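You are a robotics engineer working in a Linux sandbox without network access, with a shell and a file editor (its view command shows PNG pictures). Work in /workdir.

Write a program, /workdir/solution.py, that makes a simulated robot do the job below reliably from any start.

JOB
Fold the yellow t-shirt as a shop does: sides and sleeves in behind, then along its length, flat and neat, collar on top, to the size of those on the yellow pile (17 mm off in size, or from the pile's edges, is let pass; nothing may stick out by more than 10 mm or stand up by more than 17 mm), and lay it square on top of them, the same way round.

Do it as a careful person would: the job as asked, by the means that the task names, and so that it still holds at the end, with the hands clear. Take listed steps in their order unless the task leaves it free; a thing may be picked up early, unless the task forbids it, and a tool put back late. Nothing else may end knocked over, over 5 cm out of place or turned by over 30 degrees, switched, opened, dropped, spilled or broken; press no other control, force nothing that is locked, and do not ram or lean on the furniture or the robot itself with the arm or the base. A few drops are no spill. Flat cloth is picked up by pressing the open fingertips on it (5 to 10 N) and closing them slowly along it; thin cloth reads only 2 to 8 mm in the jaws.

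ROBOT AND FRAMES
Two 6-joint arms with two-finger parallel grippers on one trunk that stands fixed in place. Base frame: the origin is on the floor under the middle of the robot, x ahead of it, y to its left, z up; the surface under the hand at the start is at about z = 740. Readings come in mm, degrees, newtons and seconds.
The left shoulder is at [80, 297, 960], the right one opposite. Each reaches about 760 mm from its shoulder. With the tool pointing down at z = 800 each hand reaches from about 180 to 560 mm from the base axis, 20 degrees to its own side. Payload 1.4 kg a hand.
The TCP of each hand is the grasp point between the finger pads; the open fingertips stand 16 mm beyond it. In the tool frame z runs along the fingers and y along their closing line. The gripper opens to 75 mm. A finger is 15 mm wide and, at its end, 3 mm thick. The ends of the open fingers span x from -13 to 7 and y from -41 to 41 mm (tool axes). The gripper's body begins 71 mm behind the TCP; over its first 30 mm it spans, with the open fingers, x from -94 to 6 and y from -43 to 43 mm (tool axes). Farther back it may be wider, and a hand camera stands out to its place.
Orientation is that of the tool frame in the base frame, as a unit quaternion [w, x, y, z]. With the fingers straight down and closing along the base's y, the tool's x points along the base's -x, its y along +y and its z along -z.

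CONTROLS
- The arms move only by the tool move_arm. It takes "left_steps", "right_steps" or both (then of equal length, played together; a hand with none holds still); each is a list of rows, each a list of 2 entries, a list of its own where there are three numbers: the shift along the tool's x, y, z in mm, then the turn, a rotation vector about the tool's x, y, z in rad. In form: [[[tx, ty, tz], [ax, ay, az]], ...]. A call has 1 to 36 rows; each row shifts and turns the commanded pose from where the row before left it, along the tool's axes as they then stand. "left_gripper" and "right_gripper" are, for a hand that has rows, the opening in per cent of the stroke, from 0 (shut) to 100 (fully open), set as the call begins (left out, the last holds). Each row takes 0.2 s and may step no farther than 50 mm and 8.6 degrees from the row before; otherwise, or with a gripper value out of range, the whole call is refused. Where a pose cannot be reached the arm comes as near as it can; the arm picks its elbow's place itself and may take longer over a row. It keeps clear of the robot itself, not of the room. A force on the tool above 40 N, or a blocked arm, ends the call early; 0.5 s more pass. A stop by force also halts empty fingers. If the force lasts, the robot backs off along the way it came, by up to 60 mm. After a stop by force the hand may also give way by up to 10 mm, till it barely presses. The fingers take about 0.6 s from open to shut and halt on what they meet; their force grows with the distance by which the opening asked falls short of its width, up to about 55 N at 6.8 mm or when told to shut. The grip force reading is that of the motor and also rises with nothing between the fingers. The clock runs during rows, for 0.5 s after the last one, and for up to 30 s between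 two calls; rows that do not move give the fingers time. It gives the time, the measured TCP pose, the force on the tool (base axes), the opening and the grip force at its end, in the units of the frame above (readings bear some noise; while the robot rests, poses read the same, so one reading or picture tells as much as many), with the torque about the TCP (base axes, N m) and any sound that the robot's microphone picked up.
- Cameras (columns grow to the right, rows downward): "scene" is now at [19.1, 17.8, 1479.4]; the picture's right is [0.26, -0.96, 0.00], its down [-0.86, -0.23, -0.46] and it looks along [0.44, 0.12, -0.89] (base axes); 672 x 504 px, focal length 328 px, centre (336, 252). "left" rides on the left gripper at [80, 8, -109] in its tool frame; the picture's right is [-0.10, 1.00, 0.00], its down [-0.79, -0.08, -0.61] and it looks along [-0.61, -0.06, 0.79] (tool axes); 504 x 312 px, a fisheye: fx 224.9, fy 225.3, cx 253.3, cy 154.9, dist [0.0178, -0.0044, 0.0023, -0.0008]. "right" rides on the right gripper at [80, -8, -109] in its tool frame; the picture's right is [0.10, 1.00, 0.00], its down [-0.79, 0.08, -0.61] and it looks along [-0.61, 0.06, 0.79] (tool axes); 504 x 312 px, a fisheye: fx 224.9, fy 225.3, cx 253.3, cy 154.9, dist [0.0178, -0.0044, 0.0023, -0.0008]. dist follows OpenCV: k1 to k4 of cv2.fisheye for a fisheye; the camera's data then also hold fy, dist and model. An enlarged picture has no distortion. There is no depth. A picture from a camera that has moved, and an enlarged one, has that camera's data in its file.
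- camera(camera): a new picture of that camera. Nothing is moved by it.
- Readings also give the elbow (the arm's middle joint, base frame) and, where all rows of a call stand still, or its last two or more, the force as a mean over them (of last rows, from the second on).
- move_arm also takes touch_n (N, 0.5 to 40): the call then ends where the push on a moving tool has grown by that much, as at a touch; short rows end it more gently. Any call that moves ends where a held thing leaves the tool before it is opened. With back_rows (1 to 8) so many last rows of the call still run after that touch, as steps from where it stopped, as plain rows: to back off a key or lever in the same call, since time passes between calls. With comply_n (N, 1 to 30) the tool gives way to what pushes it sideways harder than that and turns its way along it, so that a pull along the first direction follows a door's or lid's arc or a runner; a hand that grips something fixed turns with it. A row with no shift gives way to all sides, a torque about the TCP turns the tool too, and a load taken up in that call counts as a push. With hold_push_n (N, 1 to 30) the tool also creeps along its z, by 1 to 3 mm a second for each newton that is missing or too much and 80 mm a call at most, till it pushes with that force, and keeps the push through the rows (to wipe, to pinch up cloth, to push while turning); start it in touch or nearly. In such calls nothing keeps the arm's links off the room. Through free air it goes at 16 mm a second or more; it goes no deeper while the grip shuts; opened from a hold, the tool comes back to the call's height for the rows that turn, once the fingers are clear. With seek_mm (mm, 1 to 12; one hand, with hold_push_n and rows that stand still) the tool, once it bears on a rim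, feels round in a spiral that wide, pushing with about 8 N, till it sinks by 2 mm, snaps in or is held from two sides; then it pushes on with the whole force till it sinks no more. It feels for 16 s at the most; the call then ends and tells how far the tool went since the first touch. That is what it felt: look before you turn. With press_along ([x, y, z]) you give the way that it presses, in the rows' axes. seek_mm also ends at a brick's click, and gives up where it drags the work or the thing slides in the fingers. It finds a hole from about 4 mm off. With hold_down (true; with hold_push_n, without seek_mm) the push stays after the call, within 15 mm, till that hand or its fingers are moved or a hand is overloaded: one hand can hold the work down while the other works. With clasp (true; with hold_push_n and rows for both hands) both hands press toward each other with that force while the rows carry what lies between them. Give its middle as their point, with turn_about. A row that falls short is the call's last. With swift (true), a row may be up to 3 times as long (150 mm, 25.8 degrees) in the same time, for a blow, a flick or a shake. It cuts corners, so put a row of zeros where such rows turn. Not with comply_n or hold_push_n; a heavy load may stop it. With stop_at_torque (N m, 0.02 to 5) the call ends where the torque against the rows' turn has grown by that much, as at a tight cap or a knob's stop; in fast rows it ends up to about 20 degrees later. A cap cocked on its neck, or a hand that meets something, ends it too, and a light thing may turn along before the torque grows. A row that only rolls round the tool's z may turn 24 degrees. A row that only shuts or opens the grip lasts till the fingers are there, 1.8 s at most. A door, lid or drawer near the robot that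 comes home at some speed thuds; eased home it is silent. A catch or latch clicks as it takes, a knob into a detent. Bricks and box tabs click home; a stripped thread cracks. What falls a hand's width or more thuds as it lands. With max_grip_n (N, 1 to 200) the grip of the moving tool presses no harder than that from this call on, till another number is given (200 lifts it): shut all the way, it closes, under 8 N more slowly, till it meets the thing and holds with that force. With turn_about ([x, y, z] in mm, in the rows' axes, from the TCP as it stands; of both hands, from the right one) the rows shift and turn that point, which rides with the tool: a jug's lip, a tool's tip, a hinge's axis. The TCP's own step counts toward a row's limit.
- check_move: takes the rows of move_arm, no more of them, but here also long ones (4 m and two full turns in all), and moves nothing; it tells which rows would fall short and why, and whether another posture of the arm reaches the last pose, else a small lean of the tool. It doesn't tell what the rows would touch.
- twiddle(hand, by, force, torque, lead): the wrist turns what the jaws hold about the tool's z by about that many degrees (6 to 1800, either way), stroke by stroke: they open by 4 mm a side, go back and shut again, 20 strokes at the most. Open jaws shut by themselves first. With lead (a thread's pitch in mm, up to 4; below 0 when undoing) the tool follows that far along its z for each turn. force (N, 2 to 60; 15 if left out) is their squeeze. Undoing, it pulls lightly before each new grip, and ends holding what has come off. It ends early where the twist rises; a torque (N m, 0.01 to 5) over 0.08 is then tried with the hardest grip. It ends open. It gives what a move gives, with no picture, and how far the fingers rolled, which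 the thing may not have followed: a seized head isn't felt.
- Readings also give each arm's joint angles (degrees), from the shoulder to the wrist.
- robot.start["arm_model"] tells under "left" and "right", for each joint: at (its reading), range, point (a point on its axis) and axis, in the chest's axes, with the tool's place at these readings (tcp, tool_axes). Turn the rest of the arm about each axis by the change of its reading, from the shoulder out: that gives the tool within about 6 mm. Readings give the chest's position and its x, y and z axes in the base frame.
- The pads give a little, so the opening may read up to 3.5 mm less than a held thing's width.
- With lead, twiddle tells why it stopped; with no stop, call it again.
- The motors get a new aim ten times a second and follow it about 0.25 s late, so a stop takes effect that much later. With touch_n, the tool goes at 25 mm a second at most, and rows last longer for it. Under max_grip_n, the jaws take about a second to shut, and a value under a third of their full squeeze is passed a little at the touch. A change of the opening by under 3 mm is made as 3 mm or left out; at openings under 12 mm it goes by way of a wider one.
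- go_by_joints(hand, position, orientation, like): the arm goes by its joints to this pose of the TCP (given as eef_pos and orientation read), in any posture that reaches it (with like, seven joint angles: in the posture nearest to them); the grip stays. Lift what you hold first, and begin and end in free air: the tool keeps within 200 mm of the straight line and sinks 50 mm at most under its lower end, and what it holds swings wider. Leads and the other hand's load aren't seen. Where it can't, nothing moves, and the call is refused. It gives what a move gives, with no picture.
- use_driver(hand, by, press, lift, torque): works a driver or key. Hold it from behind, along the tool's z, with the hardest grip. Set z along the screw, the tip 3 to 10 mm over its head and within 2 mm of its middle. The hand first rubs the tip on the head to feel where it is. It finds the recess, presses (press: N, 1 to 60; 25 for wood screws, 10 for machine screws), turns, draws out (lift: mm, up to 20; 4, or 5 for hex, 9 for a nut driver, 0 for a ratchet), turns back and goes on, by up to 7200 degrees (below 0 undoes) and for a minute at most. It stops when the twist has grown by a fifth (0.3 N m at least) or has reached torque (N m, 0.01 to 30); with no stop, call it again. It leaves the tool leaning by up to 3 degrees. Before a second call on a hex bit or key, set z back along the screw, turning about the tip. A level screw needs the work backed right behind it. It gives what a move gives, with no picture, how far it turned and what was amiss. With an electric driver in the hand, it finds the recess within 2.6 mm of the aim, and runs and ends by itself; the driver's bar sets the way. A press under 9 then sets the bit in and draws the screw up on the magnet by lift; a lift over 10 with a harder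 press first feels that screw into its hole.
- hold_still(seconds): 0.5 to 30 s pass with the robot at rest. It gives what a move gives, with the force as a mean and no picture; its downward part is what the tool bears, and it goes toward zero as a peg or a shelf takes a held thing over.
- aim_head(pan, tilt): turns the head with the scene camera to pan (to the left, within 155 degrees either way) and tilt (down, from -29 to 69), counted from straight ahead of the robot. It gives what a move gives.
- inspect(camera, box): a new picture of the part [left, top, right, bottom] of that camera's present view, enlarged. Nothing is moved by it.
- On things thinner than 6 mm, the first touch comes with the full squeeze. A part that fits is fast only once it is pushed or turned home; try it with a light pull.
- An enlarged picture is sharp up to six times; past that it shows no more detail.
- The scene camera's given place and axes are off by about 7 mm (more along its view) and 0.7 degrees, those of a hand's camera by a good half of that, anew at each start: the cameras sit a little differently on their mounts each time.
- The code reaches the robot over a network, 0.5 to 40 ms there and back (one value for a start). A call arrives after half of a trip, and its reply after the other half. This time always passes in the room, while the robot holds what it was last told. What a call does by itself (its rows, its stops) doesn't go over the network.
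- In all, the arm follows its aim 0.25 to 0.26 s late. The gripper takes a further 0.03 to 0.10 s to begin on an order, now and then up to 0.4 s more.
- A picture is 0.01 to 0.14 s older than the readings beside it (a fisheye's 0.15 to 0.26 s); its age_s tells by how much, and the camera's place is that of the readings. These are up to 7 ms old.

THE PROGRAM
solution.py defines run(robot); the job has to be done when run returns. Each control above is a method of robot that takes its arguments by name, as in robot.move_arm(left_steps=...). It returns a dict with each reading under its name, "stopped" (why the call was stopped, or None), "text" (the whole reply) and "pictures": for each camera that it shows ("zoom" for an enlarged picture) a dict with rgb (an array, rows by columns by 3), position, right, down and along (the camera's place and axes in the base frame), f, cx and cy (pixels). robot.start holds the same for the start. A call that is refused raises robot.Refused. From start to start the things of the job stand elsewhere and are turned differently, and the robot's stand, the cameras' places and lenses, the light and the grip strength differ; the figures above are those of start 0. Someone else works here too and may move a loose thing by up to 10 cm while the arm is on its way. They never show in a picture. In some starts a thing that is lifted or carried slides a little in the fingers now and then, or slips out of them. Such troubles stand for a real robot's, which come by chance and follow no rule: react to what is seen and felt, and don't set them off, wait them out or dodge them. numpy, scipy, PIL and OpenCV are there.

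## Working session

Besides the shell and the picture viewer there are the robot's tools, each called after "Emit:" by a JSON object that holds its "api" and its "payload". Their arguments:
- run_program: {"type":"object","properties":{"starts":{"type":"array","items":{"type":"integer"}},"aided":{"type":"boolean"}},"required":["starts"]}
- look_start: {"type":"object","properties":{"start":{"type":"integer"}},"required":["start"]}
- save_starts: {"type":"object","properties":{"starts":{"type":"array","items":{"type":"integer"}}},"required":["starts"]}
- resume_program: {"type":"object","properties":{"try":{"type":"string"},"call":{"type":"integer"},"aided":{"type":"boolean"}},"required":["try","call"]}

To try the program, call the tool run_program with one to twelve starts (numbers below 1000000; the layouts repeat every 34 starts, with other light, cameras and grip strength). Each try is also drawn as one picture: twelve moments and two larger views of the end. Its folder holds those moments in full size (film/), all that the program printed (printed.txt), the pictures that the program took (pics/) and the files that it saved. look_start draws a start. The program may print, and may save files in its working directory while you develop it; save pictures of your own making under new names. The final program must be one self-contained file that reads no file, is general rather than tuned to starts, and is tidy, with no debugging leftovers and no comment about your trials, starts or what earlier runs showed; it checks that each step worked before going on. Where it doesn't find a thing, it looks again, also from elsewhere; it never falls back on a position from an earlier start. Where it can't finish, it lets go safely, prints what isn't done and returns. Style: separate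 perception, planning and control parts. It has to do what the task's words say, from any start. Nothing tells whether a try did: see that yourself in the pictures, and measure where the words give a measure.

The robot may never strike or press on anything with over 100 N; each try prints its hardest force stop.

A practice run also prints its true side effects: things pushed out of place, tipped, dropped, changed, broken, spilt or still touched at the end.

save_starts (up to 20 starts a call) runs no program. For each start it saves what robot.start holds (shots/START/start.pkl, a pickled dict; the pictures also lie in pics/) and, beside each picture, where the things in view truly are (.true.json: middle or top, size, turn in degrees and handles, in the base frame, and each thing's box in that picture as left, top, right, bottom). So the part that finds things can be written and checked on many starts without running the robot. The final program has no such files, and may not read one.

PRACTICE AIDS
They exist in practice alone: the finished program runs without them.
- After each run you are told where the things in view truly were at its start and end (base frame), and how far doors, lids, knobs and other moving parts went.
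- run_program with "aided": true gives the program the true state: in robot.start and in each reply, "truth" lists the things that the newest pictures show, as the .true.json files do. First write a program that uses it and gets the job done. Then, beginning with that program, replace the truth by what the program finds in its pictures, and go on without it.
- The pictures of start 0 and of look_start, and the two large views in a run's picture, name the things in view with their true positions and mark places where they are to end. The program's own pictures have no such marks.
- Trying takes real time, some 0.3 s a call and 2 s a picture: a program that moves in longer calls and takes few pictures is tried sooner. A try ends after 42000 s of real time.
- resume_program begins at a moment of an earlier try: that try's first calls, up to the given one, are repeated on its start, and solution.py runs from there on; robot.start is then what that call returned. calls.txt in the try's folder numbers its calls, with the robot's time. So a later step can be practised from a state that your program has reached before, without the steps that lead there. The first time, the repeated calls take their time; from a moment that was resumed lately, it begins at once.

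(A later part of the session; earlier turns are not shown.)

```bash
cd /workdir/dev; cat head.py per.py
```

```text
import copy
from dataclasses import astuple, dataclass, replace

import cv2
import numpy as np
from scipy import ndimage
from scipy.optimize import least_squares
from scipy.spatial import cKDTree
from scipy.spatial.transform import Rotation as Rot

# ---------------------------------------------------------------- perception

TABLE_Z = 740.0
CLOTH_Z = 742.0


class Camera:
    """A picture with its lens and its pose in the base frame."""

    def __init__(self, picture):
        self.rgb = picture["rgb"]
        self.position = np.array(picture["position"], float)
        axes = np.array([picture["right"], picture["down"], picture["along"]], float).T
        self.axes = Rot.from_matrix(axes).as_matrix()
        self.focal = np.array([picture["f"], picture.get("fy", picture["f"])], float)
        self.centre = np.array([picture["cx"], picture["cy"]], float) - 0.5
        self.dist = np.array(picture["dist"]) if picture.get("model") == "fisheye" else None

    def moved(self, change, pivot=None):
        """The camera shifted by change[:3] (mm) and turned by change[3:] (rad) about the pivot."""
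        other = copy.copy(self)
        turn = Rot.from_rotvec(change[3:]).as_matrix()
        pivot = self.position if pivot is None else pivot
        other.position = pivot + turn @ (self.position - pivot) + change[:3]
        other.axes = turn @ self.axes
        return other

    def _bend(self, angle):
        return 1 + sum(k * angle ** (2 * i + 2) for i, k in enumerate(self.dist))

    def project(self, points):
        local = (np.asarray(points, float) - self.position) @ self.axes
        if self.dist is None:
            return self.centre + self.focal * local[..., :2] / local[..., 2:]
        radius = np.linalg.norm(local[..., :2], axis=-1, keepdims=True) + 1e-9
        angle = np.arctan2(radius, local[..., 2:])
        return self.centre + self.focal * local[..., :2] / radius * angle * self._bend(angle)

    def local_rays(self, pixels):
        flat = (np.asarray(pixels, float) - self.centre) / self.focal
        if self.dist is None:
            rays = np.concatenate([flat, np.ones_like(flat[..., :1])], -1)
            return rays / np.linalg.norm(rays, axis=-1, keepdims=True)
        radius = np.linalg.norm(flat, axis=-1, keepdims=True) + 1e-9
        angle = radius
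        for _ in range(5):
            angle = radius / self._bend(angle)
        return np.concatenate([flat / radius * np.sin(angle), np.cos(angle)], -1)

    def hit(self, local_rays, z):
        """Where rays meet the level plane at height z."""
        rays = local_rays @ self.axes.T
        return self.position[:2] + rays[..., :2] * (z - self.position[2]) / np.minimum(rays[..., 2:], -0.02)


def yellowness(rgb):
    """Green against blue with the tone curve undone, so that sun and shade read alike."""
    level = cv2.GaussianBlur(rgb.astype(np.float32), (0, 0), 0.8)
    light = np.log((level + 6) / (268 - level))
    return light[..., 1] - light[..., 2]


class Grid:
    """A view from above: rows run against x, columns against y."""

    def __init__(self, x_range=(60, 960), y_range=(-760, 700), cell=1.5):
        self.x1, self.y1, self.cell = x_range[1], y_range[1], cell
        self.xy = np.stack(np.meshgrid(np.arange(x_range[1], x_range[0], -cell),
                                       np.arange(y_range[1], y_range[0], -cell), indexing="ij"), -1)

    def index(self, xy):
        """(column, row) of base-frame points."""
        xy = np.asarray(xy, float)
        return np.stack([self.y1 - xy[..., 1], self.x1 - xy[..., 0]], -1) / self.cell

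    def point(self, index):
        index = np.asarray(index, float) * self.cell
        return np.stack([self.x1 - index[..., 1], self.y1 - index[..., 0]], -1)

    def render(self, camera, image, z):
        pixels = camera.project(np.dstack([self.xy, np.full(self.xy.shape[:2], z)])).astype(np.float32)
        return cv2.remap(image, pixels[..., 0], pixels[..., 1], cv2.INTER_LINEAR)

    def fill(self, polygon):
        mask = np.zeros(self.xy.shape[:2], np.uint8)
        cv2.fillPoly(mask, [np.round(self.index(polygon) * 16).astype(np.int32)], 1, shift=4)
        return mask

    def sample(self, image, xy):
        at = self.index(xy)
        return ndimage.map_coordinates(image, [at[..., 1], at[..., 0]], order=1, mode="nearest")

    def distance(self, mask):
        """Signed distance (mm) to the edge of the mask, below zero inside."""
        mask = mask.astype(np.uint8)
        outside = cv2.distanceTransform(1 - mask, cv2.DIST_L2, cv2.DIST_MASK_PRECISE)
        inside = cv2.distanceTransform(mask, cv2.DIST_L2, cv2.DIST_MASK_PRECISE)
        return cv2.GaussianBlur((outside - inside + mask - 0.5) * self.cell, (0, 0), 1.0)


def direction(degrees):
    return np.array([np.cos(np.radians(degrees)), np.sin(np.radians(degrees))])


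def bearing(way):
    return float(np.degrees(np.arctan2(way[1], way[0])))


class Frame:
    """A place on the table: u runs from hem to collar, v to the left of that."""

    def __init__(self, origin, angle):
        self.origin, self.angle = np.array(origin, float), float(angle)
        self.u, self.v = direction(angle), direction(angle + 90)

    def at(self, u, v):
        return self.origin + np.multiply.outer(u, self.u) + np.multiply.outer(v, self.v)

    def local(self, xy):
        return (np.asarray(xy) - self.origin) @ np.array([self.u, self.v]).T


# Half the outline of the flat shirt, (u, v) in mm from the middle of the hem.
HALF_OUTLINE = np.array([(0, 164.5), (259, 165), (261, 169), (251, 195), (252, 204), (330, 256), (339, 255),
                         (363, 216), (388, 170), (406, 127), (430, 65), (442, 53), (433, 42), (428, 22), (427, 0)])
OUTLINE = np.vstack([HALF_OUTLINE, HALF_OUTLINE[-2::-1] * (1, -1)])


def cloth_level(yellow, where):
    """The yellowness half way between the table's and the cloth's."""
    values = yellow[where]
    level = 0.8
    for _ in range(3):
        if (values > level).sum() < 50 or (values < level).sum() < 50:
            break
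        level = (np.median(values[values > level]) + np.median(values[values < level])) / 2
    return float(np.clip(level, 0.55, 1.15))


def edge_rays(camera):
    """Rays (camera axes) to the places where cloth meets table, leaving out the dark robot."""
    yellow = yellowness(camera.rgb)
    bright = cv2.GaussianBlur(camera.rgb.max(2).astype(np.float32), (0, 0), 0.8)
    level = cloth_level(yellow, bright > 70)
    cloth = yellow > level
    if not (cloth & (bright > 70)).any():
        return np.zeros((0, 3))
    dark = bright < 0.5 * np.percentile(bright[cloth & (bright > 70)], 25)
    usable = ~ndimage.binary_dilation(dark, iterations=4)
    pixels = []
    for axis, (a, b) in enumerate(((np.s_[:, :-1], np.s_[:, 1:]), (np.s_[:-1], np.s_[1:]))):
        rows, columns = np.nonzero((cloth[a] != cloth[b]) & usable[a])
        found = np.c_[columns, rows].astype(float)
        first, second = yellow[a][rows, columns], yellow[b][rows, columns]
        found[:, axis] += (level - first) / (second - first)
        pixels.append(found)
    return camera.local_rays(np.vstack(pixels))


def register(camera, grid, field, prior, pivot=None, z=CLOTH_Z):
    """Move the camera till the cloth edges that it sees lie on those of the distance field.

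    Returns the move, its covariance, and the share and number of edge points that then agree.
    """
    rays = edge_rays(camera)
    rays = rays[(rays @ camera.axes.T)[:, 2] < -0.15]
    rays = rays[np.abs(grid.sample(field, camera.hit(rays, z))) < 80]
    rays = rays[::max(1, len(rays) // 500)]
    change = np.zeros(6)
    if len(rays) < 30:
        return change, prior, 0.0, 0
    steps = np.diag([0.3] * 3 + [0.001] * 3)
    belief = np.linalg.inv(prior)
    for width in (40, 30, 20, 14, 10, 7, 5, 4, 3, 2.5, 2, 2, 2):
        gap = grid.sample(field, camera.moved(change, pivot).hit(rays, z))
        slope = np.array([(grid.sample(field, camera.moved(change + s, pivot).hit(rays, z)) - gap) / s.sum()
                          for s in steps]).T
        noise = np.maximum(np.linalg.norm(slope[:, 3:], axis=1) / camera.focal[0], 1.0)
        weight = 1 / (1 + (gap / noise / width) ** 2) ** 2 / noise ** 2 / (4 * width ** 2)
        normal = slope.T @ (weight[:, None] * slope) + belief
        change -= np.linalg.solve(normal, slope.T @ (weight * gap) + belief @ change)
    agree = np.abs(gap) < 2.5 * noise
    return change, np.linalg.inv(normal), float(agree.mean()), int(agree.sum())


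def fingertip_pixel(camera, expected):
    """The point of the dark finger near the expected pixel, or None where it doesn't stand out."""
    column, row = np.round(expected).astype(int)
    left, top = column - 24, row - 24
    window = cv2.GaussianBlur(camera.rgb.max(2).astype(np.float32), (0, 0), 0.7)[top:top + 60, left:left + 49]
    finger, ground = np.percentile(window[-15:], 10), np.percentile(window[:8], 10)
    if ground < 1.7 * finger + 10:
        return None
    labels, count = ndimage.label(window < (finger + ground) / 2)
    if not labels[-1].any():
        return None
    rows, columns = np.nonzero(labels == np.bincount(labels[-1])[1:].argmax() + 1)
    point = rows <= rows.min() + 2
    if rows.min() < 3 or point.sum() > 24:
        return None
    return np.array([columns[point].mean() + left, rows.min() + top])


class View:
    """What the scene camera shows of the table, seen from above."""

    def __init__(self, cameras, z=CLOTH_Z):
        self.grid, self.cameras = Grid(), cameras
        self.cloth = self.mask(z)

    def image(self, make, z):
        """One top view from all pictures; later, closer ones lie over earlier ones."""
        merged = None
        for camera in self.cameras:
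            layer = self.grid.render(camera, make(camera.rgb), z)
            seen = self.grid.render(camera, np.ones(camera.rgb.shape[:2], np.float32), z) > 0.999
            if merged is None:
                merged = layer
            merged[seen] = layer[seen]
        return merged

    def mask(self, z):
        """Yellow cloth, as if all of it lay at height z."""
        yellow = self.image(yellowness, z)
        colour = cv2.GaussianBlur(self.image(lambda rgb: rgb.astype(np.float32), z), (0, 0), 2)
        lit = colour.max(2) > 45
        mask = (yellow > cloth_level(yellow, lit)) & lit & (colour[..., 1] > 0.56 * colour[..., 0])
        return ndimage.binary_fill_holes(ndimage.binary_opening(mask, iterations=2))

    def blob(self, near, z=None):
        """The patch of cloth that covers most of the given polygon, or None."""
        labels, _ = ndimage.label(self.cloth if z is None else self.mask(z))
        counts = np.bincount(labels[self.grid.fill(near) > 0], minlength=2)[1:]
        return labels == counts.argmax() + 1 if counts.max() > 500 else None

    def contour(self, mask):
        contours, _ = cv2.findContours(mask.astype(np.uint8), cv2.RETR_EXTERNAL, cv2.CHAIN_APPROX_NONE)
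        return self.grid.point(max(contours, key=len)[:, 0])


def find_flat_shirt(view):
    """The frame of the spread-out shirt and the share of its outline that is seen, by template search."""
    grid, step = view.grid, 4
    coarse = cv2.resize(view.cloth.astype(np.float32), None, fx=1 / step, fy=1 / step, interpolation=cv2.INTER_AREA)
    size = 60
    coarse = cv2.copyMakeBorder(coarse, size, size, size, size, cv2.BORDER_CONSTANT) - 0.5
    best = (-np.inf,)
    for angle in range(-180, 180, 4):
        shape = Frame((0, 0), angle).at(OUTLINE[:, 0] - 220, OUTLINE[:, 1])
        body = np.zeros((2 * size + 1, 2 * size + 1), np.uint8)
        cv2.fillPoly(body, [np.round(size - shape[:, ::-1] / (grid.cell * step)).astype(np.int32)], 1)
        rim = cv2.dilate(body, np.ones((7, 7), np.uint8)) - body
        _, score, _, place = cv2.minMaxLoc(cv2.matchTemplate(coarse, body - rim.astype(np.float32), cv2.TM_CCORR))
        best = max(best, (score, angle, place))
    _, angle, place = best
    middle = grid.point((np.array(place) + 0.5) * step)
    return fit_outline(view, Frame(middle - 220 * direction(angle), angle), OUTLINE)


def fit_outline(view, frame, outline, mask=None):
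    """Shift and turn the frame till the outline lies on the cloth's edge; also gives the share that does."""
    field = view.grid.distance(view.cloth if mask is None else mask)
    points = along_outline(outline, 5)

    def gaps(x):
        return view.grid.sample(field, Frame(x[:2], x[2]).at(*points.T))

    x = np.r_[frame.origin, frame.angle]
    for width in (12, 4):
        x = least_squares(gaps, x, loss="cauchy", f_scale=width, x_scale=[1, 1, 0.2], diff_step=None).x
    return Frame(x[:2], x[2]), float((np.abs(gaps(x)) < 8).mean())


def patch(view, mask, frame, u_range=(-60, 520), v_range=(-300, 300)):
    """The mask resampled in the frame's own axes, a millimetre a cell, with the u and v of its rows and columns."""
    u, v = np.arange(*u_range, dtype=float), np.arange(*v_range, dtype=float)
    return view.grid.sample(mask.astype(np.float32), frame.at(*np.meshgrid(u, v, indexing="ij"))) > 0.5, u, v


def side_edge(view, mask, frame, side, u_range):
    """u and v along the cloth's left (side 1) or right (side -1) edge."""
    cells, u, v = patch(view, mask, frame, u_range)
    rows = cells.any(1)
    return u[rows], side * np.where(cells[rows], side * v, -np.inf).max(1)


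def end_edge(view, mask, frame, end, v_range):
    """v and u along the cloth's collar-side (end 1) or hem-side (end -1) edge."""
    cells, u, v = patch(view, mask, frame, v_range=v_range)
    columns = cells.any(0)
    return v[columns], end * np.where(cells[:, columns].T, end * u, -np.inf).max(1)


def line_fit(x, y):
    """Slope and offset of a line through the points, little swayed by bumps."""
    fit = np.polyfit(x, y, 1)
    for _ in range(5):
        fit = np.polyfit(x, y, 1, w=1 / np.hypot(1, (y - np.polyval(fit, x)) / 3))
    return fit


def square_up(view, mask, frame, length):
    """The frame moved onto a folded piece: u along its side edges, the origin in the middle of its near end."""
    for _ in range(2):
        left, right = (line_fit(*side_edge(view, mask, frame, side, (20, length - 45))) for side in (1, -1))
        slope, offset = (left + right) / 2
        frame = Frame(frame.at(0, offset), frame.angle + np.degrees(np.arctan(slope)))
        frame = Frame(frame.at(np.median(end_edge(view, mask, frame, -1, (-70, 70))[1]), 0), frame.angle)
    return frame


def along_outline(outline, spacing):
    return np.vstack([np.linspace(a, b, max(1, int(np.linalg.norm(b - a) / spacing)), endpoint=False)
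                      for a, b in zip(outline, np.roll(outline, -1, 0))])


def outward_normals(ring, reach):
    tangent = np.roll(ring, -reach, 0) - np.roll(ring, reach, 0)
    area = (ring[:, 0] * np.roll(ring[:, 1], -1) - ring[:, 1] * np.roll(ring[:, 0], -1)).sum()
    return np.sign(area) * tangent[:, ::-1] * (1, -1) / (np.linalg.norm(tangent, axis=1, keepdims=True) + 1e-9)


class Shape:
    """An outline bent smoothly onto the cloth's edge: tells where each point of the pattern has got to."""

    KNOTS = np.array([(u, v) for u in (0, 110, 220, 330, 440) for v in (-260, -130, 0, 130, 260)], float)
    FREEDOM = np.r_[40, 25, 25, [9] * len(KNOTS)]

    def __init__(self, edge, frame, outline):
        self.start, self.weights = frame, np.zeros((len(self.FREEDOM), 2))
        points, edge = along_outline(outline, 5), frame.local(edge)
        edge_normals, basis = outward_normals(edge, 4)[::3], self._basis(points)
        edge = edge[::3]
        for width in (30, 30, 20, 20, 14, 10, 10, 7, 7, 5, 5, 4, 4):
            bent = points + basis @ self.weights
            normals = outward_normals(bent, 1)
            ours, theirs = np.c_[bent, width * normals], np.c_[edge, width * edge_normals]
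            i = np.r_[np.arange(len(bent)), cKDTree(ours).query(theirs)[1]]
            j = np.r_[cKDTree(theirs).query(ours)[1], np.arange(len(edge))]
            gaps = np.linalg.norm(edge[j] - bent[i], axis=1)
            trust = 1 / (1 + (gaps / width) ** 2) / width
            ways = np.vstack([normals[i], 0.15 * normals[i, ::-1] * (1, -1)]) * np.tile(trust, 2)[:, None]
            rows = (np.tile(basis[i], (2, 1))[:, :, None] * ways[:, None]).reshape(len(ways), -1)
            wanted = (np.tile(edge[j] - points[i], (2, 1)) * ways).sum(1)
            self.weights = np.linalg.solve(rows.T @ rows + 4 * np.eye(rows.shape[1]), rows.T @ wanted).reshape(-1, 2)
        self.share = float((gaps < 8).mean())
        self.strain = float(np.abs(self.weights[1:]).max())
        middle = self.at(np.array([0.0, 430.0]), np.zeros(2))
        self.frame = Frame(middle[0], frame.angle + bearing(np.diff(frame.local(middle), axis=0)[0]))

    def _basis(self, points):
        bumps = np.exp(-((points[..., None, :] - self.KNOTS) ** 2).sum(-1) / (2 * 110 ** 2))
        return np.concatenate([np.ones_like(points[..., :1]), (points - (220, 0)) / 200, bumps], -1) * self.FREEDOM

    def at(self, u, v):
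        points = np.stack([u, v], -1).astype(float)
        return self.start.at(*(points + self._basis(points) @ self.weights).T)
```

```bash
cd /workdir/dev; cat per2.py per3.py kin.py
```

```text
PILE_LENGTH, PILE_WIDTH, PILE_Z = 229.0, 189.0, 773.0
# Half the outline of a folded shirt, (u, v) in mm from the middle of its fold.
HALF_FOLDED = np.array([(0, 0), (1, 50), (9, 85), (25, 91), (200, 91), (204, 88), (213, 62), (221, 50), (214, 38), (210, 0)])
FOLDED = np.vstack([HALF_FOLDED, HALF_FOLDED[-2:0:-1] * (1, -1)])


def centred(middle, angle, length):
    return Frame(np.asarray(middle, float) - length / 2 * direction(angle), angle)


def match_outline(grid, evidence, outline, angles):
    """The frame in which the outline holds most of the evidence and has least of it around."""
    step, size, middle = 4, 60, outline[:, 0].max() / 2
    coarse = cv2.resize(evidence.astype(np.float32), None, fx=1 / step, fy=1 / step, interpolation=cv2.INTER_AREA)
    coarse = cv2.copyMakeBorder(coarse, size, size, size, size, cv2.BORDER_CONSTANT, value=-0.5)
    best = (-np.inf,)
    for angle in angles:
        shape = Frame((0, 0), angle).at(outline[:, 0] - middle, outline[:, 1])
        body = np.zeros((2 * size + 1, 2 * size + 1), np.uint8)
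        cv2.fillPoly(body, [np.round(size - shape[:, ::-1] / (grid.cell * step)).astype(np.int32)], 1)
        rim = cv2.dilate(body, np.ones((7, 7), np.uint8)) - body
        _, score, _, place = cv2.minMaxLoc(cv2.matchTemplate(coarse, body - rim.astype(np.float32), cv2.TM_CCORR))
        best = max(best, (score, angle, place))
    _, angle, place = best
    return centred(grid.point((np.array(place) + 0.5) * step), angle, 2 * middle)


def seen_at(camera, xy, z, plane):
    """Where points at height z appear in a top view that is drawn for the height of the plane."""
    foot, height = camera.position[:2], camera.position[2]
    return foot + (xy - foot) * (height - plane) / (height - z)


def find_pile(view, shirt):
    """The frame of the pile's top shirt and the share of its outline that is seen; the shirt's polygon is left out."""
    grid, camera, top = view.grid, view.cameras[-1], PILE_Z - 5
    mask = view.mask(top)
    unknown = cv2.dilate(grid.fill(seen_at(camera, shirt, CLOTH_Z, top)), np.ones((9, 9), np.uint8)) > 0
    unknown |= grid.fill(seen_at(camera, PLATE_TOP, PLATE[1, 2], top)) > 0
    frame = match_outline(grid, np.where(unknown, -0.1, mask - 0.5), FOLDED, range(-90, 90, 4))
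    field, points = grid.distance(mask & ~unknown), along_outline(FOLDED, 4)
    facing = ((camera.position[:2] - frame.at(*points.T)) * (outward_normals(points, 3) @ [frame.u, frame.v])).sum(1) > 0
    clear = grid.sample(grid.distance(unknown), frame.at(*points.T)) > 20

    def gaps(x):
        edge = Frame(x[:2], x[2]).at(*points.T)
        edge[facing] = seen_at(camera, edge[facing], TABLE_Z + 4, top)
        return (grid.sample(field, edge) * np.where(facing, 0.3, 1.0))[clear]

    x = np.r_[frame.origin, frame.angle]
    for width in (12, 3):
        x = least_squares(gaps, x, loss="cauchy", f_scale=width, x_scale=[1, 1, 0.4]).x
    return Frame(x[:2], x[2]), float((np.abs(gaps(x)) < 6).mean())


PLATE_TOP = np.array([(-120, -415), (163, -415), (163, 415), (-120, 415)], float)


def sample_picture(camera, image, frame, u, v, z):
    """The image as seen from above on the level plane at z: rows along u, columns along v."""
    xy = frame.at(*np.meshgrid(u, v, indexing="ij"))
    pixels = camera.project(np.dstack([xy, np.broadcast_to(z, xy.shape[:2])])).astype(np.float32)
    return cv2.remap(image, pixels[..., 0], pixels[..., 1], cv2.INTER_LINEAR)


def ink(rgb):
    """1 on the print, which is darker and less red than the cloth round it; 0 on cloth, table and robot."""
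    level = cv2.GaussianBlur(rgb.astype(np.float32), (0, 0), 1.0)
    light = np.log((level + 6) / (268 - level))
    red, yellow = light[..., 0] - light[..., 1], light[..., 1] - light[..., 2]
    cloth = (yellow > 0.8) & (level[..., 0] > 60)
    if not cloth.any():
        return np.zeros_like(red)
    pale = np.clip((np.median(red[cloth]) - red - 0.15) / 0.3, 0, 1)
    coloured = np.clip((yellow - 0.2 * np.median(yellow[cloth])) / 0.1, 0, 1)
    return pale * coloured * (light[..., 1] < np.percentile(light[..., 1][cloth], 80))


class Print:
    """The print on the folded shirt, by which the shirt is followed where its edges don't stand out."""

    U, V, CELL = (6, 170), (-57, 58), 1.5

    def __init__(self, camera, frame, z):
        self.template = self._patch(camera, ink(camera.rgb), frame, z, 0)

    def _patch(self, camera, image, frame, z, margin):
        u, v = (np.arange(a - margin, b + margin, self.CELL) for a, b in (self.U, self.V))
        return cv2.GaussianBlur(sample_picture(camera, image, frame, u, v, z), (0, 0), 1.2)

    def find(self, camera, guess, z, reach=45, turn=24):
        """The shirt's frame and how well the print matches there (1 at best)."""
        image, found = ink(camera.rgb), []
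        for angle in guess.angle + np.arange(-turn, turn + 1, 1.5):
            frame = centred(guess.at(100, 0), angle, 200)
            scores = cv2.matchTemplate(self._patch(camera, image, frame, z, reach), self.template, cv2.TM_CCOEFF_NORMED)
            _, score, _, (column, row) = cv2.minMaxLoc(np.nan_to_num(scores))
            found.append((score, angle, *frame.at(100 + row * self.CELL - reach, column * self.CELL - reach)))
        found = np.array(found)
        _, angle, x, y = np.average(found, 0, np.exp((found[:, 0] - found[:, 0].max()) / 0.015))
        return centred((x, y), angle, 200), float(found[:, 0].max())


def follow_edges(view, mask, model, guess, reach=45, turn=21):
    """The frame in which most of the model's outline (u, v and outward normal) lies on edges between cloth and table."""
    grid = view.grid
    bright = cv2.GaussianBlur(view.image(lambda rgb: rgb.max(2).astype(np.float32), CLOTH_Z), (0, 0), 1.0)
    dark = ndimage.binary_dilation(bright < 0.5 * np.percentile(bright[mask], 25), iterations=3) & ~mask
    field = grid.distance(mask)
    points, normals = model[:, :2], model[:, 2:]
    pivot = points.mean(0)

    def place(x):
        frame = Frame((0, 0), guess.angle + x[2])
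        return Frame(guess.at(*(pivot + x[:2])) - frame.at(*pivot), frame.angle)

    def gaps(x):
        frame = place(x)
        hidden = grid.sample(dark.astype(np.float32), frame.at(*(points + 5 * normals).T)) > 0.5
        return np.where(hidden, 4.0, grid.sample(field, frame.at(*points.T)))

    starts = [(du, dv, da) for du in (-0.6 * reach, 0, 0.6 * reach) for dv in (-0.6 * reach, 0, 0.6 * reach)
              for da in (-0.5 * turn, 0.5 * turn)]
    fits = [least_squares(gaps, x, loss="cauchy", f_scale=6, x_scale=[1, 1, 0.6], max_nfev=15) for x in
            sorted(starts, key=lambda x: np.minimum(np.abs(gaps(np.array(x))), 25).sum())[:3]]
    x = least_squares(gaps, min(fits, key=lambda fit: fit.cost).x, loss="cauchy", f_scale=2.5, x_scale=[1, 1, 0.6], max_nfev=15).x
    return place(x), float((np.abs(gaps(x)) < 3.5).mean())

# ---------------------------------------------------------------- kinematics

HANDS = ("left", "right")
OTHER = {"left": "right", "right": "left"}
UP = np.array([0.0, 0.0, 1.0])
TIP = np.array([-2.0, 0.0, 16.0])          # middle of the fingers' ends, tool axes
TIP_HALF_WIDTH = 8.0
PLATE = np.array([[-120.0, -415.0, 820.0], [163.0, 415.0, 882.0]])      # the slab that carries the arms
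JOINT_LIMITS = np.radians([[-130, 130], [-60, 105], [34, 152], [-81, 81], [12, 168], [-112, 112]])
# Balls (link, x, y, z, radius) that hold an arm: upper arm, forearm, wrist and hand, each in its own axes.
ARM_BALLS = np.array([[0, 0, 0, 0, 50], [0, 65, 0, 2, 44], [0, 132, 0, 0, 50], [0, 201, 0, 0, 48], [0, 280, 0, 2, 60],
                      [1, 61, 0, 26, 46], [1, 31, 0, 58, 85], [1, 115, 0, 10, 40], [1, 162, 0, 0, 30],
                      [1, 211, 0, 18, 42], [1, 250, 0, -22, 39], [2, 14, 0, -2, 49], [2, 96, 0, 24, 35],
                      [3, 85, 0, -118, 18], [3, 40, 0, -115, 10], [3, -85, 53, -64, 15], [3, -85, -53, -64, 15],
                      [3, -46, 0, -159, 32], [3, -44, 0, -100, 35], [3, -15, 45, -48, 15], [3, -15, -45, -48, 15],
                      [3, -3, 30, 0, 10], [3, -3, -30, 0, 10]])
ARM_GAP = 38.0
PLATE_GAP = 18.0
JOINT_STEP = 0.25
# Balls (x, y, z, radius; tool axes) round the camera, the gripper's body and the wrist.
HAND_BALLS = np.array([[80, 0, -109, 27], [40, 0, -115, 12], [-88, 37, -80, 10], [-88, -37, -80, 10],
                       [0, 37, -80, 10], [0, -37, -80, 10], [-44, 0, -140, 45], [-44, 0, -205, 52]], float)


def turn_matrix(axis, angle):
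    return cv2.Rodrigues(np.asarray(axis, float) * angle)[0]


def quaternion_matrix(q):
    return Rot.from_quat([q[1], q[2], q[3], q[0]]).as_matrix()


def cross(a, b):
    return a[..., [1, 2, 0]] * b[..., [2, 0, 1]] - a[..., [2, 0, 1]] * b[..., [1, 2, 0]]


def ball_gaps(a, b):
    return np.linalg.norm(a[:, None] - b[None], axis=2) - ARM_BALLS[:, 4, None] - ARM_BALLS[:, 4]


@dataclass
class Goal:
    """Where the fingertips are to be, and how the hand should stand (degrees).

    The jaws close across the heading. Lean points the fingers along the heading, tilt points them to its left.
    Slack 0 holds tilt and heading fast, slack 1 lets them yield to the reach; the lean always yields.
    A firm goal (1) keeps an edge that was pinched at this lean pointing along the heading, whatever else yields.
    """
    tip: np.ndarray
    heading: float
    lean: float = 0.0
    tilt: float = 0.0
    slack: float = 0.0
    floor: float = TABLE_Z
    firm: float = 0.0

    def toward(self, other, share):
        return Goal(*(a + (b - a) * share for a, b in zip(astuple(self), astuple(other))))

    def but(self, shift=(0, 0, 0), **changes):
        return replace(self, tip=self.tip + np.asarray(shift, float), **changes)


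class Chain:
    """One arm's joints and links."""

    JOINTS = [0, 1, 3, 4, 5, 6]

    def __init__(self, start, hand):
        model = start["arm_model"][hand]
        chest_axes, chest = np.array(start["chest axes"]), np.array(start["chest position"])
        self.zero = np.radians(np.array(model["at"])[self.JOINTS])
        self.points = np.array(model["point"])[self.JOINTS] @ chest_axes + chest
        axes = np.array(model["axis"])[self.JOINTS] @ chest_axes
        self.axes = axes / np.linalg.norm(axes, axis=1, keepdims=True)
        self.tcp = np.array(start[hand + "_eef_pos"], float)
        self.tool = quaternion_matrix(start[hand + "_orientation"])
        self.shift, self.offsets = np.zeros(3), np.zeros(6)
        self.side = 1 if hand == "left" else -1
        self.caution = 0            # raised to keep farther from the joints' ends and from the other arm

    def forward(self, q, shift=0.0):
        """TCP, tool axes, and a point on and the axis of each joint."""
        turn, place, points, axes = np.eye(3), np.zeros(3) + shift, [], []
        for axis, point, angle in zip(self.axes, self.points, q - self.zero):
            points.append(turn @ point + place)
            axes.append(turn @ axis)
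            turn = turn @ turn_matrix(axis, angle)
            place = points[-1] - turn @ point
        return turn @ self.tcp + place, turn @ self.tool, np.array(points), np.array(axes)

    def tip(self, q):
        tcp, tool, _, _ = self.forward(q, self.shift)
        return tcp + tool @ TIP - UP * TIP_HALF_WIDTH * abs(tool[2, 0])

    def goal(self, q, near_heading):
        """The goal that this posture fulfils."""
        tool = self.forward(q)[1]
        heading = np.degrees(np.arctan2(-tool[0, 1], tool[1, 1]))
        heading = near_heading + (heading - near_heading + 180) % 360 - 180
        return Goal(self.tip(q), heading, np.degrees(np.arctan2(-tool[2, 0], -tool[2, 2])),
                    np.degrees(np.arcsin(tool[2, 1])))

    def balls(self, q):
        """Centres of the ARM_BALLS, as the robot itself reckons them."""
        tcp, tool, points, axes = self.forward(q - self.offsets)
        along = np.diff(points[1:5], axis=0)
        along /= np.linalg.norm(along, axis=1, keepdims=True)
        frames = np.r_[np.stack([along, np.tile(axes[1], (3, 1)), cross(along, axes[1])], -1), [tool]]
        link = ARM_BALLS[:, 0]
        return np.r_[points[1:4], [tcp]][link] + np.einsum("kij,kj->ki", frames[link], ARM_BALLS[:, 1:4])

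    def _errors(self, q, goal, other, before):
        """Weighted misses of the goal, of the joint limits and of the clearances, and their slopes."""
        tcp, tool, points, axes = self.forward(q, self.shift)
        ahead, left = np.r_[direction(goal.heading), 0], np.r_[direction(goal.heading + 90), 0]
        end = tcp + tool @ TIP
        misses = [(end - UP * TIP_HALF_WIDTH * abs(tool[2, 0]) - goal.tip) / 0.3]
        slopes = [cross(axes, end - points).T / 0.3]
        tilt, lean = np.radians(goal.tilt), np.radians(goal.lean)
        upright = UP * np.cos(tilt) - left * np.sin(tilt)
        beside = ahead * np.cos(lean) + upright * np.sin(lean)
        squares = (tool[:, 1], upright, 0.7 + 14 * goal.slack), (tool[:, 1], ahead, 3 + 12 * goal.slack), (tool[:, 2], beside, 15)
        if goal.firm > 0.5:
            edge = tool[:, 2] * np.sin(lean) - tool[:, 0] * np.cos(lean)
            squares = (tool[:, 1], upright, 6), (edge, left, 1), (edge, UP, 5)
        for axis, normal, give in squares:
            misses.append([axis @ normal / np.radians(give)])
            slopes.append([cross(axes, axis) @ normal / np.radians(give)])
        beyond = q - self.offsets - np.clip(q - self.offsets, *(JOINT_LIMITS + self.caution * np.radians([3, -3])).T)
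        if before is not None:
            beyond += q - np.clip(q, before - JOINT_STEP, before + JOINT_STEP)
        misses.append(beyond / 0.005)
        slopes.append(np.diag(beyond != 0) / 0.005)
        centres = tcp + HAND_BALLS[:, :3] @ tool.T
        for centre, room in zip(centres, centres[:, 2] - goal.floor - HAND_BALLS[:, 3] - 10):
            if room < 0:
                misses.append([room])
                slopes.append([cross(axes, centre - points) @ UP])
        own = self.balls(q) if other is not None or end[0] < 360 else None
        if own is not None:
            off_plate = own - np.clip(own, *PLATE)
            off_plate[~off_plate.any(1)] = (1e-3, 0, 0)
            rooms = np.linalg.norm(off_plate, axis=1) - ARM_BALLS[:, 4] - PLATE_GAP - 8 * self.caution
            for i in np.nonzero((rooms < 0) & (ARM_BALLS[:, 0] == 3))[0]:
                misses.append([rooms[i]])
                slopes.append([cross(axes, own[i] - points) @ off_plate[i] / np.linalg.norm(off_plate[i])])
        if other is not None:
            gaps = ball_gaps(own, other) - 12 * self.caution
            for i in np.nonzero(gaps.min(1) < ARM_GAP)[0]:
                way = own[i] - other[gaps[i].argmin()]
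                moving = np.arange(6) < (2, 3, 4, 6)[ARM_BALLS[i, 0]]
                misses.append([(gaps[i].min() - ARM_GAP) / 2])
                slopes.append([cross(axes, own[i] - points) @ way / np.linalg.norm(way) * moving / 2])
        return np.concatenate(misses), np.vstack(slopes)

    def guess(self, goal):
        """A rough posture for the goal."""
        base = self.points[0]
        toward = bearing(goal.tip - base)
        roll = (goal.heading - toward + 180) % 360 - 180
        return np.radians([toward * np.sign(self.axes[0, 2]), 35, 95, 40, 90, np.clip(roll, -105, 105) * self.side])

    def solve(self, goal, q=None, other=None, before=None):
        """The posture that best meets the goal, and its miss (under 10 is good).

        It keeps clear of the other arm's balls, and within one row's step of the posture before.
        """
        q = self.guess(goal) if q is None else q
        misses, slopes = self._errors(q, goal, other, before)
        damping = 2.0
        for _ in range(60):
            step = -np.linalg.solve(slopes.T @ slopes + damping * np.eye(6), slopes.T @ misses)
            step *= min(1.0, 0.15 / (np.abs(step).max() + 1e-12))
            q = q + step
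            misses, slopes = self._errors(q, goal, other, before)
            if np.abs(step).max() < 3e-4:
                break
            damping *= 1.18
        return q, float(misses @ misses)


def solve_both(chains, goals, postures, steady=False):
    """Postures for the hands that have goals, clear of each other; the worst miss; and the gap between the arms."""
    before, postures, misses = postures if steady else {}, dict(postures), {}
    for hand, goal in goals.items():
        postures[hand], misses[hand] = chains[hand].solve(goal, postures.get(hand), None, before.get(hand))
    for _ in range(4):
        balls = {hand: chains[hand].balls(postures[hand]) for hand in HANDS}
        gap = ball_gaps(*balls.values()).min()
        if gap - 12 * chains["left"].caution > ARM_GAP - 4:
            break
        for hand, goal in goals.items():
            free = postures[hand]
            best, misses[hand] = chains[hand].solve(goal, free, balls[OTHER[hand]], before.get(hand))
            postures[hand] = best if len(goals) == 1 or _ > 0 or hand != next(iter(goals)) else (best + free) / 2
            balls[hand] = chains[hand].balls(postures[hand])
    return postures, max(misses.values()), float(ball_gaps(*balls.values()).min())
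```

```bash
cd /workdir/dev; cat ctl.py dbg.py
```

```text
# ---------------------------------------------------------------- control

FRICTION = np.radians([0.33, 1.0, 1.15, 1.85, 1.2, 1.5])     # how far each joint trails its command
STIFFNESS = np.array([80, 80, 80, 10, 10, 10.0])              # N m for each radian that a joint is held back
FINGER_POINT = np.array([5.5, 2.5, 16.0])                     # the finger's point as the hand camera sees it, jaws shut
ROW_MM, ROW_RAD = 48.0, np.radians(8.3)
CALL_ROWS = 13
STROKE = 75.0


class Arm:
    """One arm: what it was told, what it reads, and what the pictures say about its true place."""

    def __init__(self, start, hand):
        self.hand, self.chain = hand, Chain(start, hand)
        # joint offsets (6), base shift (2), camera shift (3) and turn (3) on its mount
        self.errors = np.zeros(14)
        self.doubt = np.diag(np.r_[np.radians([0.9, 1.5, 1.5, 2.2, 1.6, 2.3]), 6, 6, 4, 4, 5, [0.006] * 3] ** 2)
        self.seen_at = None
        self.read(start)
        self.command, self.lead, self.goal = self.pose, np.zeros(6), self.chain.goal(self.q, 0.0)

    def read(self, reply):
        self.joints = np.radians(np.array(reply[self.hand + "_joint angles"])[Chain.JOINTS])
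        self.pose = np.array(reply[self.hand + "_eef_pos"]), quaternion_matrix(reply[self.hand + "_orientation"])
        self.force = np.array(reply[self.hand + "_contact_force"])
        self.opening = reply[self.hand + "_opening"]

    @property
    def q(self):
        """The joints as they truly stand."""
        return self.joints + self.errors[:6]

    @property
    def tip(self):
        return self.chain.tip(self.q)

    def friction(self, q):
        """The friction grows at the shoulder with the reach."""
        reach = np.linalg.norm((self.chain.tip(q) - self.chain.points[0])[:2])
        return FRICTION * np.r_[1, 1 + 0.0027 * max(reach - 200, 0), 1 + 0.0004 * max(reach - 200, 0), 1, 1, 1]

    def bend(self, q, force):
        """How far the command must lie beyond this posture for the fingertips to push with the force."""
        tcp, tool, points, axes = self.chain.forward(q)
        return cross(axes, tcp + tool @ TIP - points) @ force / 1000 / STIFFNESS

    def commands(self, postures, force):
        """Poses to command so that the joints, for all their friction, pass through these true postures."""
        now, lead, poses, told = self.q, self.lead, [], []
        for q in postures:
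            way, band = q - now, self.friction(q)
            moves = np.abs(way) > np.radians(0.13)
            keeps = (lead * way > 0) & (np.abs(lead) > 0.6 * band) & (np.abs(lead) < 1.6 * band) & (len(postures) <= 4)
            lead = np.where(moves & ~keeps, np.sign(way) * band, lead)
            now = np.where(moves, q, now)
            told.append(now - self.errors[:6] + lead + self.bend(now, force))
            poses.append(self.chain.forward(told[-1])[:2])
        return poses, told

    def halted(self):
        """A stop has made the measured pose the commanded one."""
        self.command, self.lead = self.pose, np.zeros(6)
        self.goal = replace(self.chain.goal(self.q, self.goal.heading), slack=self.goal.slack)

    def _camera_at(self, camera, errors):
        """The hand camera's true pose if the arm had these errors."""
        read_tcp, read_tool, _, _ = self.chain.forward(self.joints)
        tcp, tool, _, _ = self.chain.forward(self.joints + errors[:6], np.r_[errors[6:8], 0])
        true = copy.copy(camera)
        true.position = tcp + tool @ (read_tool.T @ (camera.position - read_tcp) + errors[8:11])
        true.axes = tool @ Rot.from_rotvec(errors[11:]).as_matrix() @ read_tool.T @ camera.axes
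        return true

    def true_camera(self, camera):
        return self._camera_at(camera, self.errors)

    def _slopes(self, measure):
        steps = np.diag(np.sqrt(np.diag(self.doubt)) * 0.01)
        here = measure(self.errors)
        return here, np.array([(measure(self.errors + s) - here) / s.sum() for s in steps]).T

    def _accept(self, errors, doubt):
        self.errors, self.doubt = errors, (doubt + doubt.T) / 2
        self.chain.shift, self.chain.offsets = np.r_[errors[6:8], 0], errors[:6]

    def learn_fingers(self, camera):
        """Where the camera sits on its mount, from where it sees the empty fingers' points."""
        for side in (-1, 1):
            point = (FINGER_POINT + (0, self.opening / 2, 0)) * (1, side, 1)

            def pixel(errors):
                tcp, tool, _, _ = self.chain.forward(self.joints + errors[:6], np.r_[errors[6:8], 0])
                return self._camera_at(camera, errors).project(tcp + tool @ point)

            expected, slopes = self._slopes(pixel)
            seen = fingertip_pixel(camera, expected)
            spread = slopes @ self.doubt @ slopes.T + 1.5 ** 2 * np.eye(2)
            if seen is not None and (seen - expected) @ np.linalg.solve(spread, seen - expected) < 14:
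                gain = self.doubt @ slopes.T @ np.linalg.inv(spread)
                self._accept(self.errors + gain @ (seen - expected), self.doubt - gain @ slopes @ self.doubt)

    def learn_touch(self, z, error=1.5):
        """The fingertips rest on something at height z."""
        def height(errors):
            return self.chain.tip(self.joints + errors[:6])[2:]

        expected, slopes = self._slopes(height)
        spread = slopes @ self.doubt @ slopes.T + error ** 2
        gain = self.doubt @ slopes.T / spread
        note(f"  {self.hand} touch: off {expected[0] - z:.1f} sd {np.sqrt(spread[0, 0]):.1f}")
        self._accept(self.errors + gain @ (z - expected), self.doubt - gain @ slopes @ self.doubt)

    def learn_place(self, camera, grid, field, z=CLOTH_Z):
        """Where the arm truly is, from cloth edges that the scene camera has mapped. False if they don't match."""
        if self.seen_at is not None:
            moved = min(np.abs(self.joints - self.seen_at).max() / 0.4, 1.0)
            self.doubt[:6, :6] += np.eye(6) * np.radians(0.08 + 0.25 * moved) ** 2
        self.seen_at = self.joints
        pivot, true = self.tip, self.true_camera(camera)

        def move(errors):
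            other = self._camera_at(camera, errors)
            turn = other.axes @ true.axes.T
            return np.r_[other.position - pivot - turn @ (true.position - pivot), Rot.from_matrix(turn).as_rotvec()]

        _, slopes = self._slopes(move)
        prior = slopes @ self.doubt @ slopes.T
        change, posterior, share, count = register(true, grid, field, prior, pivot, z)
        surprise = change @ np.linalg.solve(prior, change)
        note(f"  {self.hand} sees: change {change[:3].round(1)} {np.degrees(change[3:]).round(1)} share {share:.2f} n {count} surprise {surprise:.0f}")
        if share < 0.45 or count < 80 or surprise > 70:
            return False
        gain = self.doubt @ slopes.T @ np.linalg.inv(prior)
        self._accept(self.errors + gain @ change, self.doubt - gain @ (prior - posterior) @ gain.T)
        return True


class Motion:
    """Moves both arms together along planned postures."""

    def __init__(self, robot):
        self.robot = robot
        self.arms = {hand: Arm(robot.start, hand) for hand in HANDS}
        self.chains = {hand: arm.chain for hand, arm in self.arms.items()}
        self.stopped, self.fell_short = None, False

    def _read(self, reply):
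        for arm in self.arms.values():
            arm.read(reply)
        self.reply = reply

    def _call(self, rows, opening=None, **options):
        for hand in rows:
            options[hand + "_steps"] = rows[hand]
            if opening is not None:
                options[hand + "_gripper"] = 100 * opening / STROKE
        self._read(self.robot.move_arm(**options))
        self.stopped = self.reply["stopped"]
        if self.stopped:
            note(f"  STOP {self.stopped}")
            for arm in self.arms.values():
                arm.halted()

    def _find_command(self, hands):
        """After a row fell short the commanded pose is unknown; a stop at the slightest push makes it the measured one."""
        for way in (1, -1, 1):
            self._call({hand: [[(self.arms[hand].pose[1].T @ UP * way * 6).tolist(), [0, 0, 0]]] * 3 for hand in hands},
                       touch_n=0.5)
            if self.stopped:
                return
        for hand in hands:
            self.arms[hand].halted()

    def follow(self, postures, opening=None, rest=0, forces=None):
        """Play lists of true postures, one a row; opening is in mm. Gives the reason if it ended early."""
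        count = max(len(way) for way in postures.values()) + rest
        forces = forces or {hand: np.zeros(3) for hand in postures}
        plans = {hand: self.arms[hand].commands(list(way) + [way[-1]] * (count - len(way)), forces[hand])
                 for hand, way in postures.items()}
        rows, last = [], {hand: self.arms[hand].command for hand in plans}
        for i in range(count):
            steps = {hand: (poses[i][0] - last[hand][0], Rot.from_matrix(last[hand][1].T @ poses[i][1]).as_rotvec())
                     for hand, (poses, _) in plans.items()}
            parts = int(max(max(np.linalg.norm(s) / ROW_MM, np.linalg.norm(t) / ROW_RAD) for s, t in steps.values())) + 1
            for _ in range(parts):
                row = {}
                for hand, (shift, turn) in steps.items():
                    place, tool = last[hand]
                    last[hand] = place + shift / parts, tool @ Rot.from_rotvec(turn / parts).as_matrix()
                    row[hand] = [(tool.T @ shift / parts).tolist(), (turn / parts).tolist()], last[hand], plans[hand][1][i]
                rows.append(row)
        calls = -(-len(rows) // CALL_ROWS)
        for i in range(calls):
            chunk = rows[i * len(rows) // calls:(i + 1) * len(rows) // calls]
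            self._call({hand: [row[hand][0] for row in chunk] for hand in plans}, opening)
            reason = self.stopped or next((text for key, text in self.reply.items() if "hand out of reach" in key), None)
            self.fell_short = bool(reason and not self.stopped)
            if reason:
                if self.fell_short:
                    note(f"  SHORT {[k[:5] for k in self.reply if 'out of reach' in k]} {reason}")
                    self._find_command(plans)
                return reason
            for hand in plans:
                arm = self.arms[hand]
                _, arm.command, told = chunk[-1][hand]
                band = 1.6 * arm.friction(arm.q)
                arm.lead = np.clip(told - arm.joints - arm.bend(arm.q, forces[hand]), -band, band)
        return None

    def postures(self):
        return {hand: arm.q for hand, arm in self.arms.items()}

    def glide(self, route, step=25.0, opening=None, rest=0, forces=None):
        """Move the fingertips through a list of {hand: goal}, in straight lines of `step` mm a row."""
        rows, starts = [], {hand: self.arms[hand].goal for hand in route[0]}
        for ends in route:
            length = max(max(np.linalg.norm(ends[h].tip - starts[h].tip) / step,
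                             np.abs(np.subtract(astuple(ends[h])[1:4], astuple(starts[h])[1:4])).max() / 6) for h in ends)
            count = max(1, int(np.ceil(length - 0.05)))
            rows += [{h: starts[h].toward(ends[h], i / count) for h in ends} for i in range(1, count + 1)]
            starts = ends
        for caution in range(3):
            postures, now, worst = {hand: [] for hand in starts}, self.postures(), (0,)
            for chain in self.chains.values():
                chain.caution = caution
            for row in rows:
                now, miss, gap = solve_both(self.chains, row, now, steady=True)
                for hand in row:
                    postures[hand].append(now[hand])
                if miss > worst[0]: worst = (miss, gap, " ".join(f"{h[0]} {row[h].tip.round()} q {np.degrees(now[h]).round()}" for h in row))
            if worst[0] > 15: note("  hard goal miss %.0f gap %.0f %s" % worst)
            for hand, goal in starts.items():
                self.arms[hand].goal = goal
            reason = self.follow(postures, opening, rest, forces)
            if not (reason and self.fell_short):
                break
            rows = rows[np.argmin([sum(np.linalg.norm(g.tip - self.arms[h].tip) for h, g in row.items()) for row in rows]):]
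        for chain in self.chains.values():
            chain.caution = 0
        return reason

    def clearance(self, postures):
        """The least gap between the two arms in these postures."""
        return ball_gaps(*(arm.chain.balls(postures.get(hand, arm.q)) for hand, arm in self.arms.items())).min()

    def travel(self, goals, opening=None, rest=0):
        """Swing to the goals together, or one arm after the other where that keeps them farther apart."""
        ends, _, _ = solve_both(self.chains, goals, {h: q for h, q in self.postures().items() if h not in goals})

        def gap(order):
            at, least = {}, 40.0
            for hands in order:
                for share in np.linspace(0.1, 1, 10):
                    at.update({h: self.arms[h].q + share * (ends[h] - self.arms[h].q) for h in hands})
                    least = min(least, self.clearance(at))
            return least - 5 * len(order)

        order = max([[tuple(goals)]] + ([[("left",), ("right",)], [("right",), ("left",)]] if len(goals) > 1 else []), key=gap)
        if gap(order) < 25: note(f"  travel {order} gap {gap(order):.0f}")
        for hands in order:
            reason = self.swing({hand: ends[hand] for hand in hands}, opening, rest * (hands is order[-1]))
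            if reason:
                return reason
            for hand in hands:
                self.arms[hand].goal = goals[hand]
        return None

    def swing(self, ends, opening=None, rest=0, clear=850.0):
        """Go by the joints to these postures, with the empty fingertips kept high on the way."""
        count = 2
        for hand, end in ends.items():
            arm = self.arms[hand]
            poses = [arm.chain.forward(q)[:2] for q in np.linspace(arm.q, end, 9)]
            count = max(count, *(8 * max(np.linalg.norm(b[0] - a[0]) / 40, Rot.from_matrix(a[1].T @ b[1]).magnitude() / 0.125)
                                 for a, b in zip(poses, poses[1:])))
        count, postures = int(np.ceil(count)), {}
        for hand, end in ends.items():
            arm, way = self.arms[hand], []
            heights = arm.tip[2], arm.chain.tip(end)[2]
            for i, q in enumerate(np.linspace(arm.q, end, count + 1)[1:-1], 1):
                goal = arm.chain.goal(q, 0.0)
                height = min(clear, heights[0] + 25 * i, heights[1] + 25 * (count - i))
                way.append(arm.chain.solve(goal.but(UP * max(height - goal.tip[2], 0), slack=0.3), q)[0])
            postures[hand] = way + [end]
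        return self.follow(postures, opening, rest)

    def bear(self, loads):
        """Press straight down with so many newtons, from where the fingertips rest."""
        for hand, load in loads.items():
            arm = self.arms[hand]
            band = arm.friction(arm.q)
            arm.lead = np.clip(arm.bend(arm.q, -UP * load), -band / 2, band / 2)
        return self.follow({hand: [self.arms[hand].q] for hand in loads}, forces={hand: -UP * load for hand, load in loads.items()})

    def grip(self, hands, opening, **options):
        """Set the jaws and leave the arms as they are."""
        self._call({hand: [[[0, 0, 0], [0, 0, 0]]] for hand in hands}, opening, **options)
        return self.stopped

import os, time, pickle, json
_T0 = time.time()
START = int(os.getcwd().split("start")[-1].split("_")[0]) if "start" in os.path.basename(os.getcwd()) else 0
VAR = START // 34
np.set_printoptions(precision=1, suppress=True, linewidth=170)
def note(text):
    with open("log.txt", "a") as f: f.write(text + "\n")
def state(m, tag, hands=("left", "right")):
    s = f"[{tag}] t={m.reply['t']:.1f} real={time.time()-_T0:.0f} gap={m.clearance({}):.0f}"
    for h in hands:
        a = m.arms[h]; g = a.chain.goal(a.q, a.goal.heading)
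        s += f"\n    {h[0]} tip={a.tip.round(1)} e={(a.tip-a.goal.tip).round(1)} h/l/t={g.heading:.0f}/{g.lean:.0f}/{g.tilt:.0f} F={a.force} o={a.opening}"
    note(s)
def keep(name, view, frame, polys=(), z=745, u=(-60, 500), v=(-280, 280)):
    U, V = np.meshgrid(np.arange(u[1], u[0], -1.0), np.arange(v[1], v[0], -1.0), indexing="ij")
    px = view.cameras[-1].project(np.dstack([frame.at(U, V), np.full(U.shape, z)])).astype(np.float32)
    im = cv2.remap(view.cameras[-1].rgb, px[..., 0], px[..., 1], cv2.INTER_LINEAR)
    for poly in polys:
        l = frame.local(poly)
        for a, b in zip(l, np.roll(l, -1, 0)):
            for p in np.linspace(a, b, max(2, int(np.linalg.norm(a - b) / 6))): cv2.circle(im, (int(round(v[1] - p[1])), int(round(u[1] - p[0]))), 1, (0, 0, 255), -1)
    cv2.imwrite(f"top_{name}.png", im[..., ::-1])
def rect(frame, u0, u1, half=94.5): return frame.at(np.array([u0, u0, u1, u1], float), np.array([half, -half, -half, half]))
```

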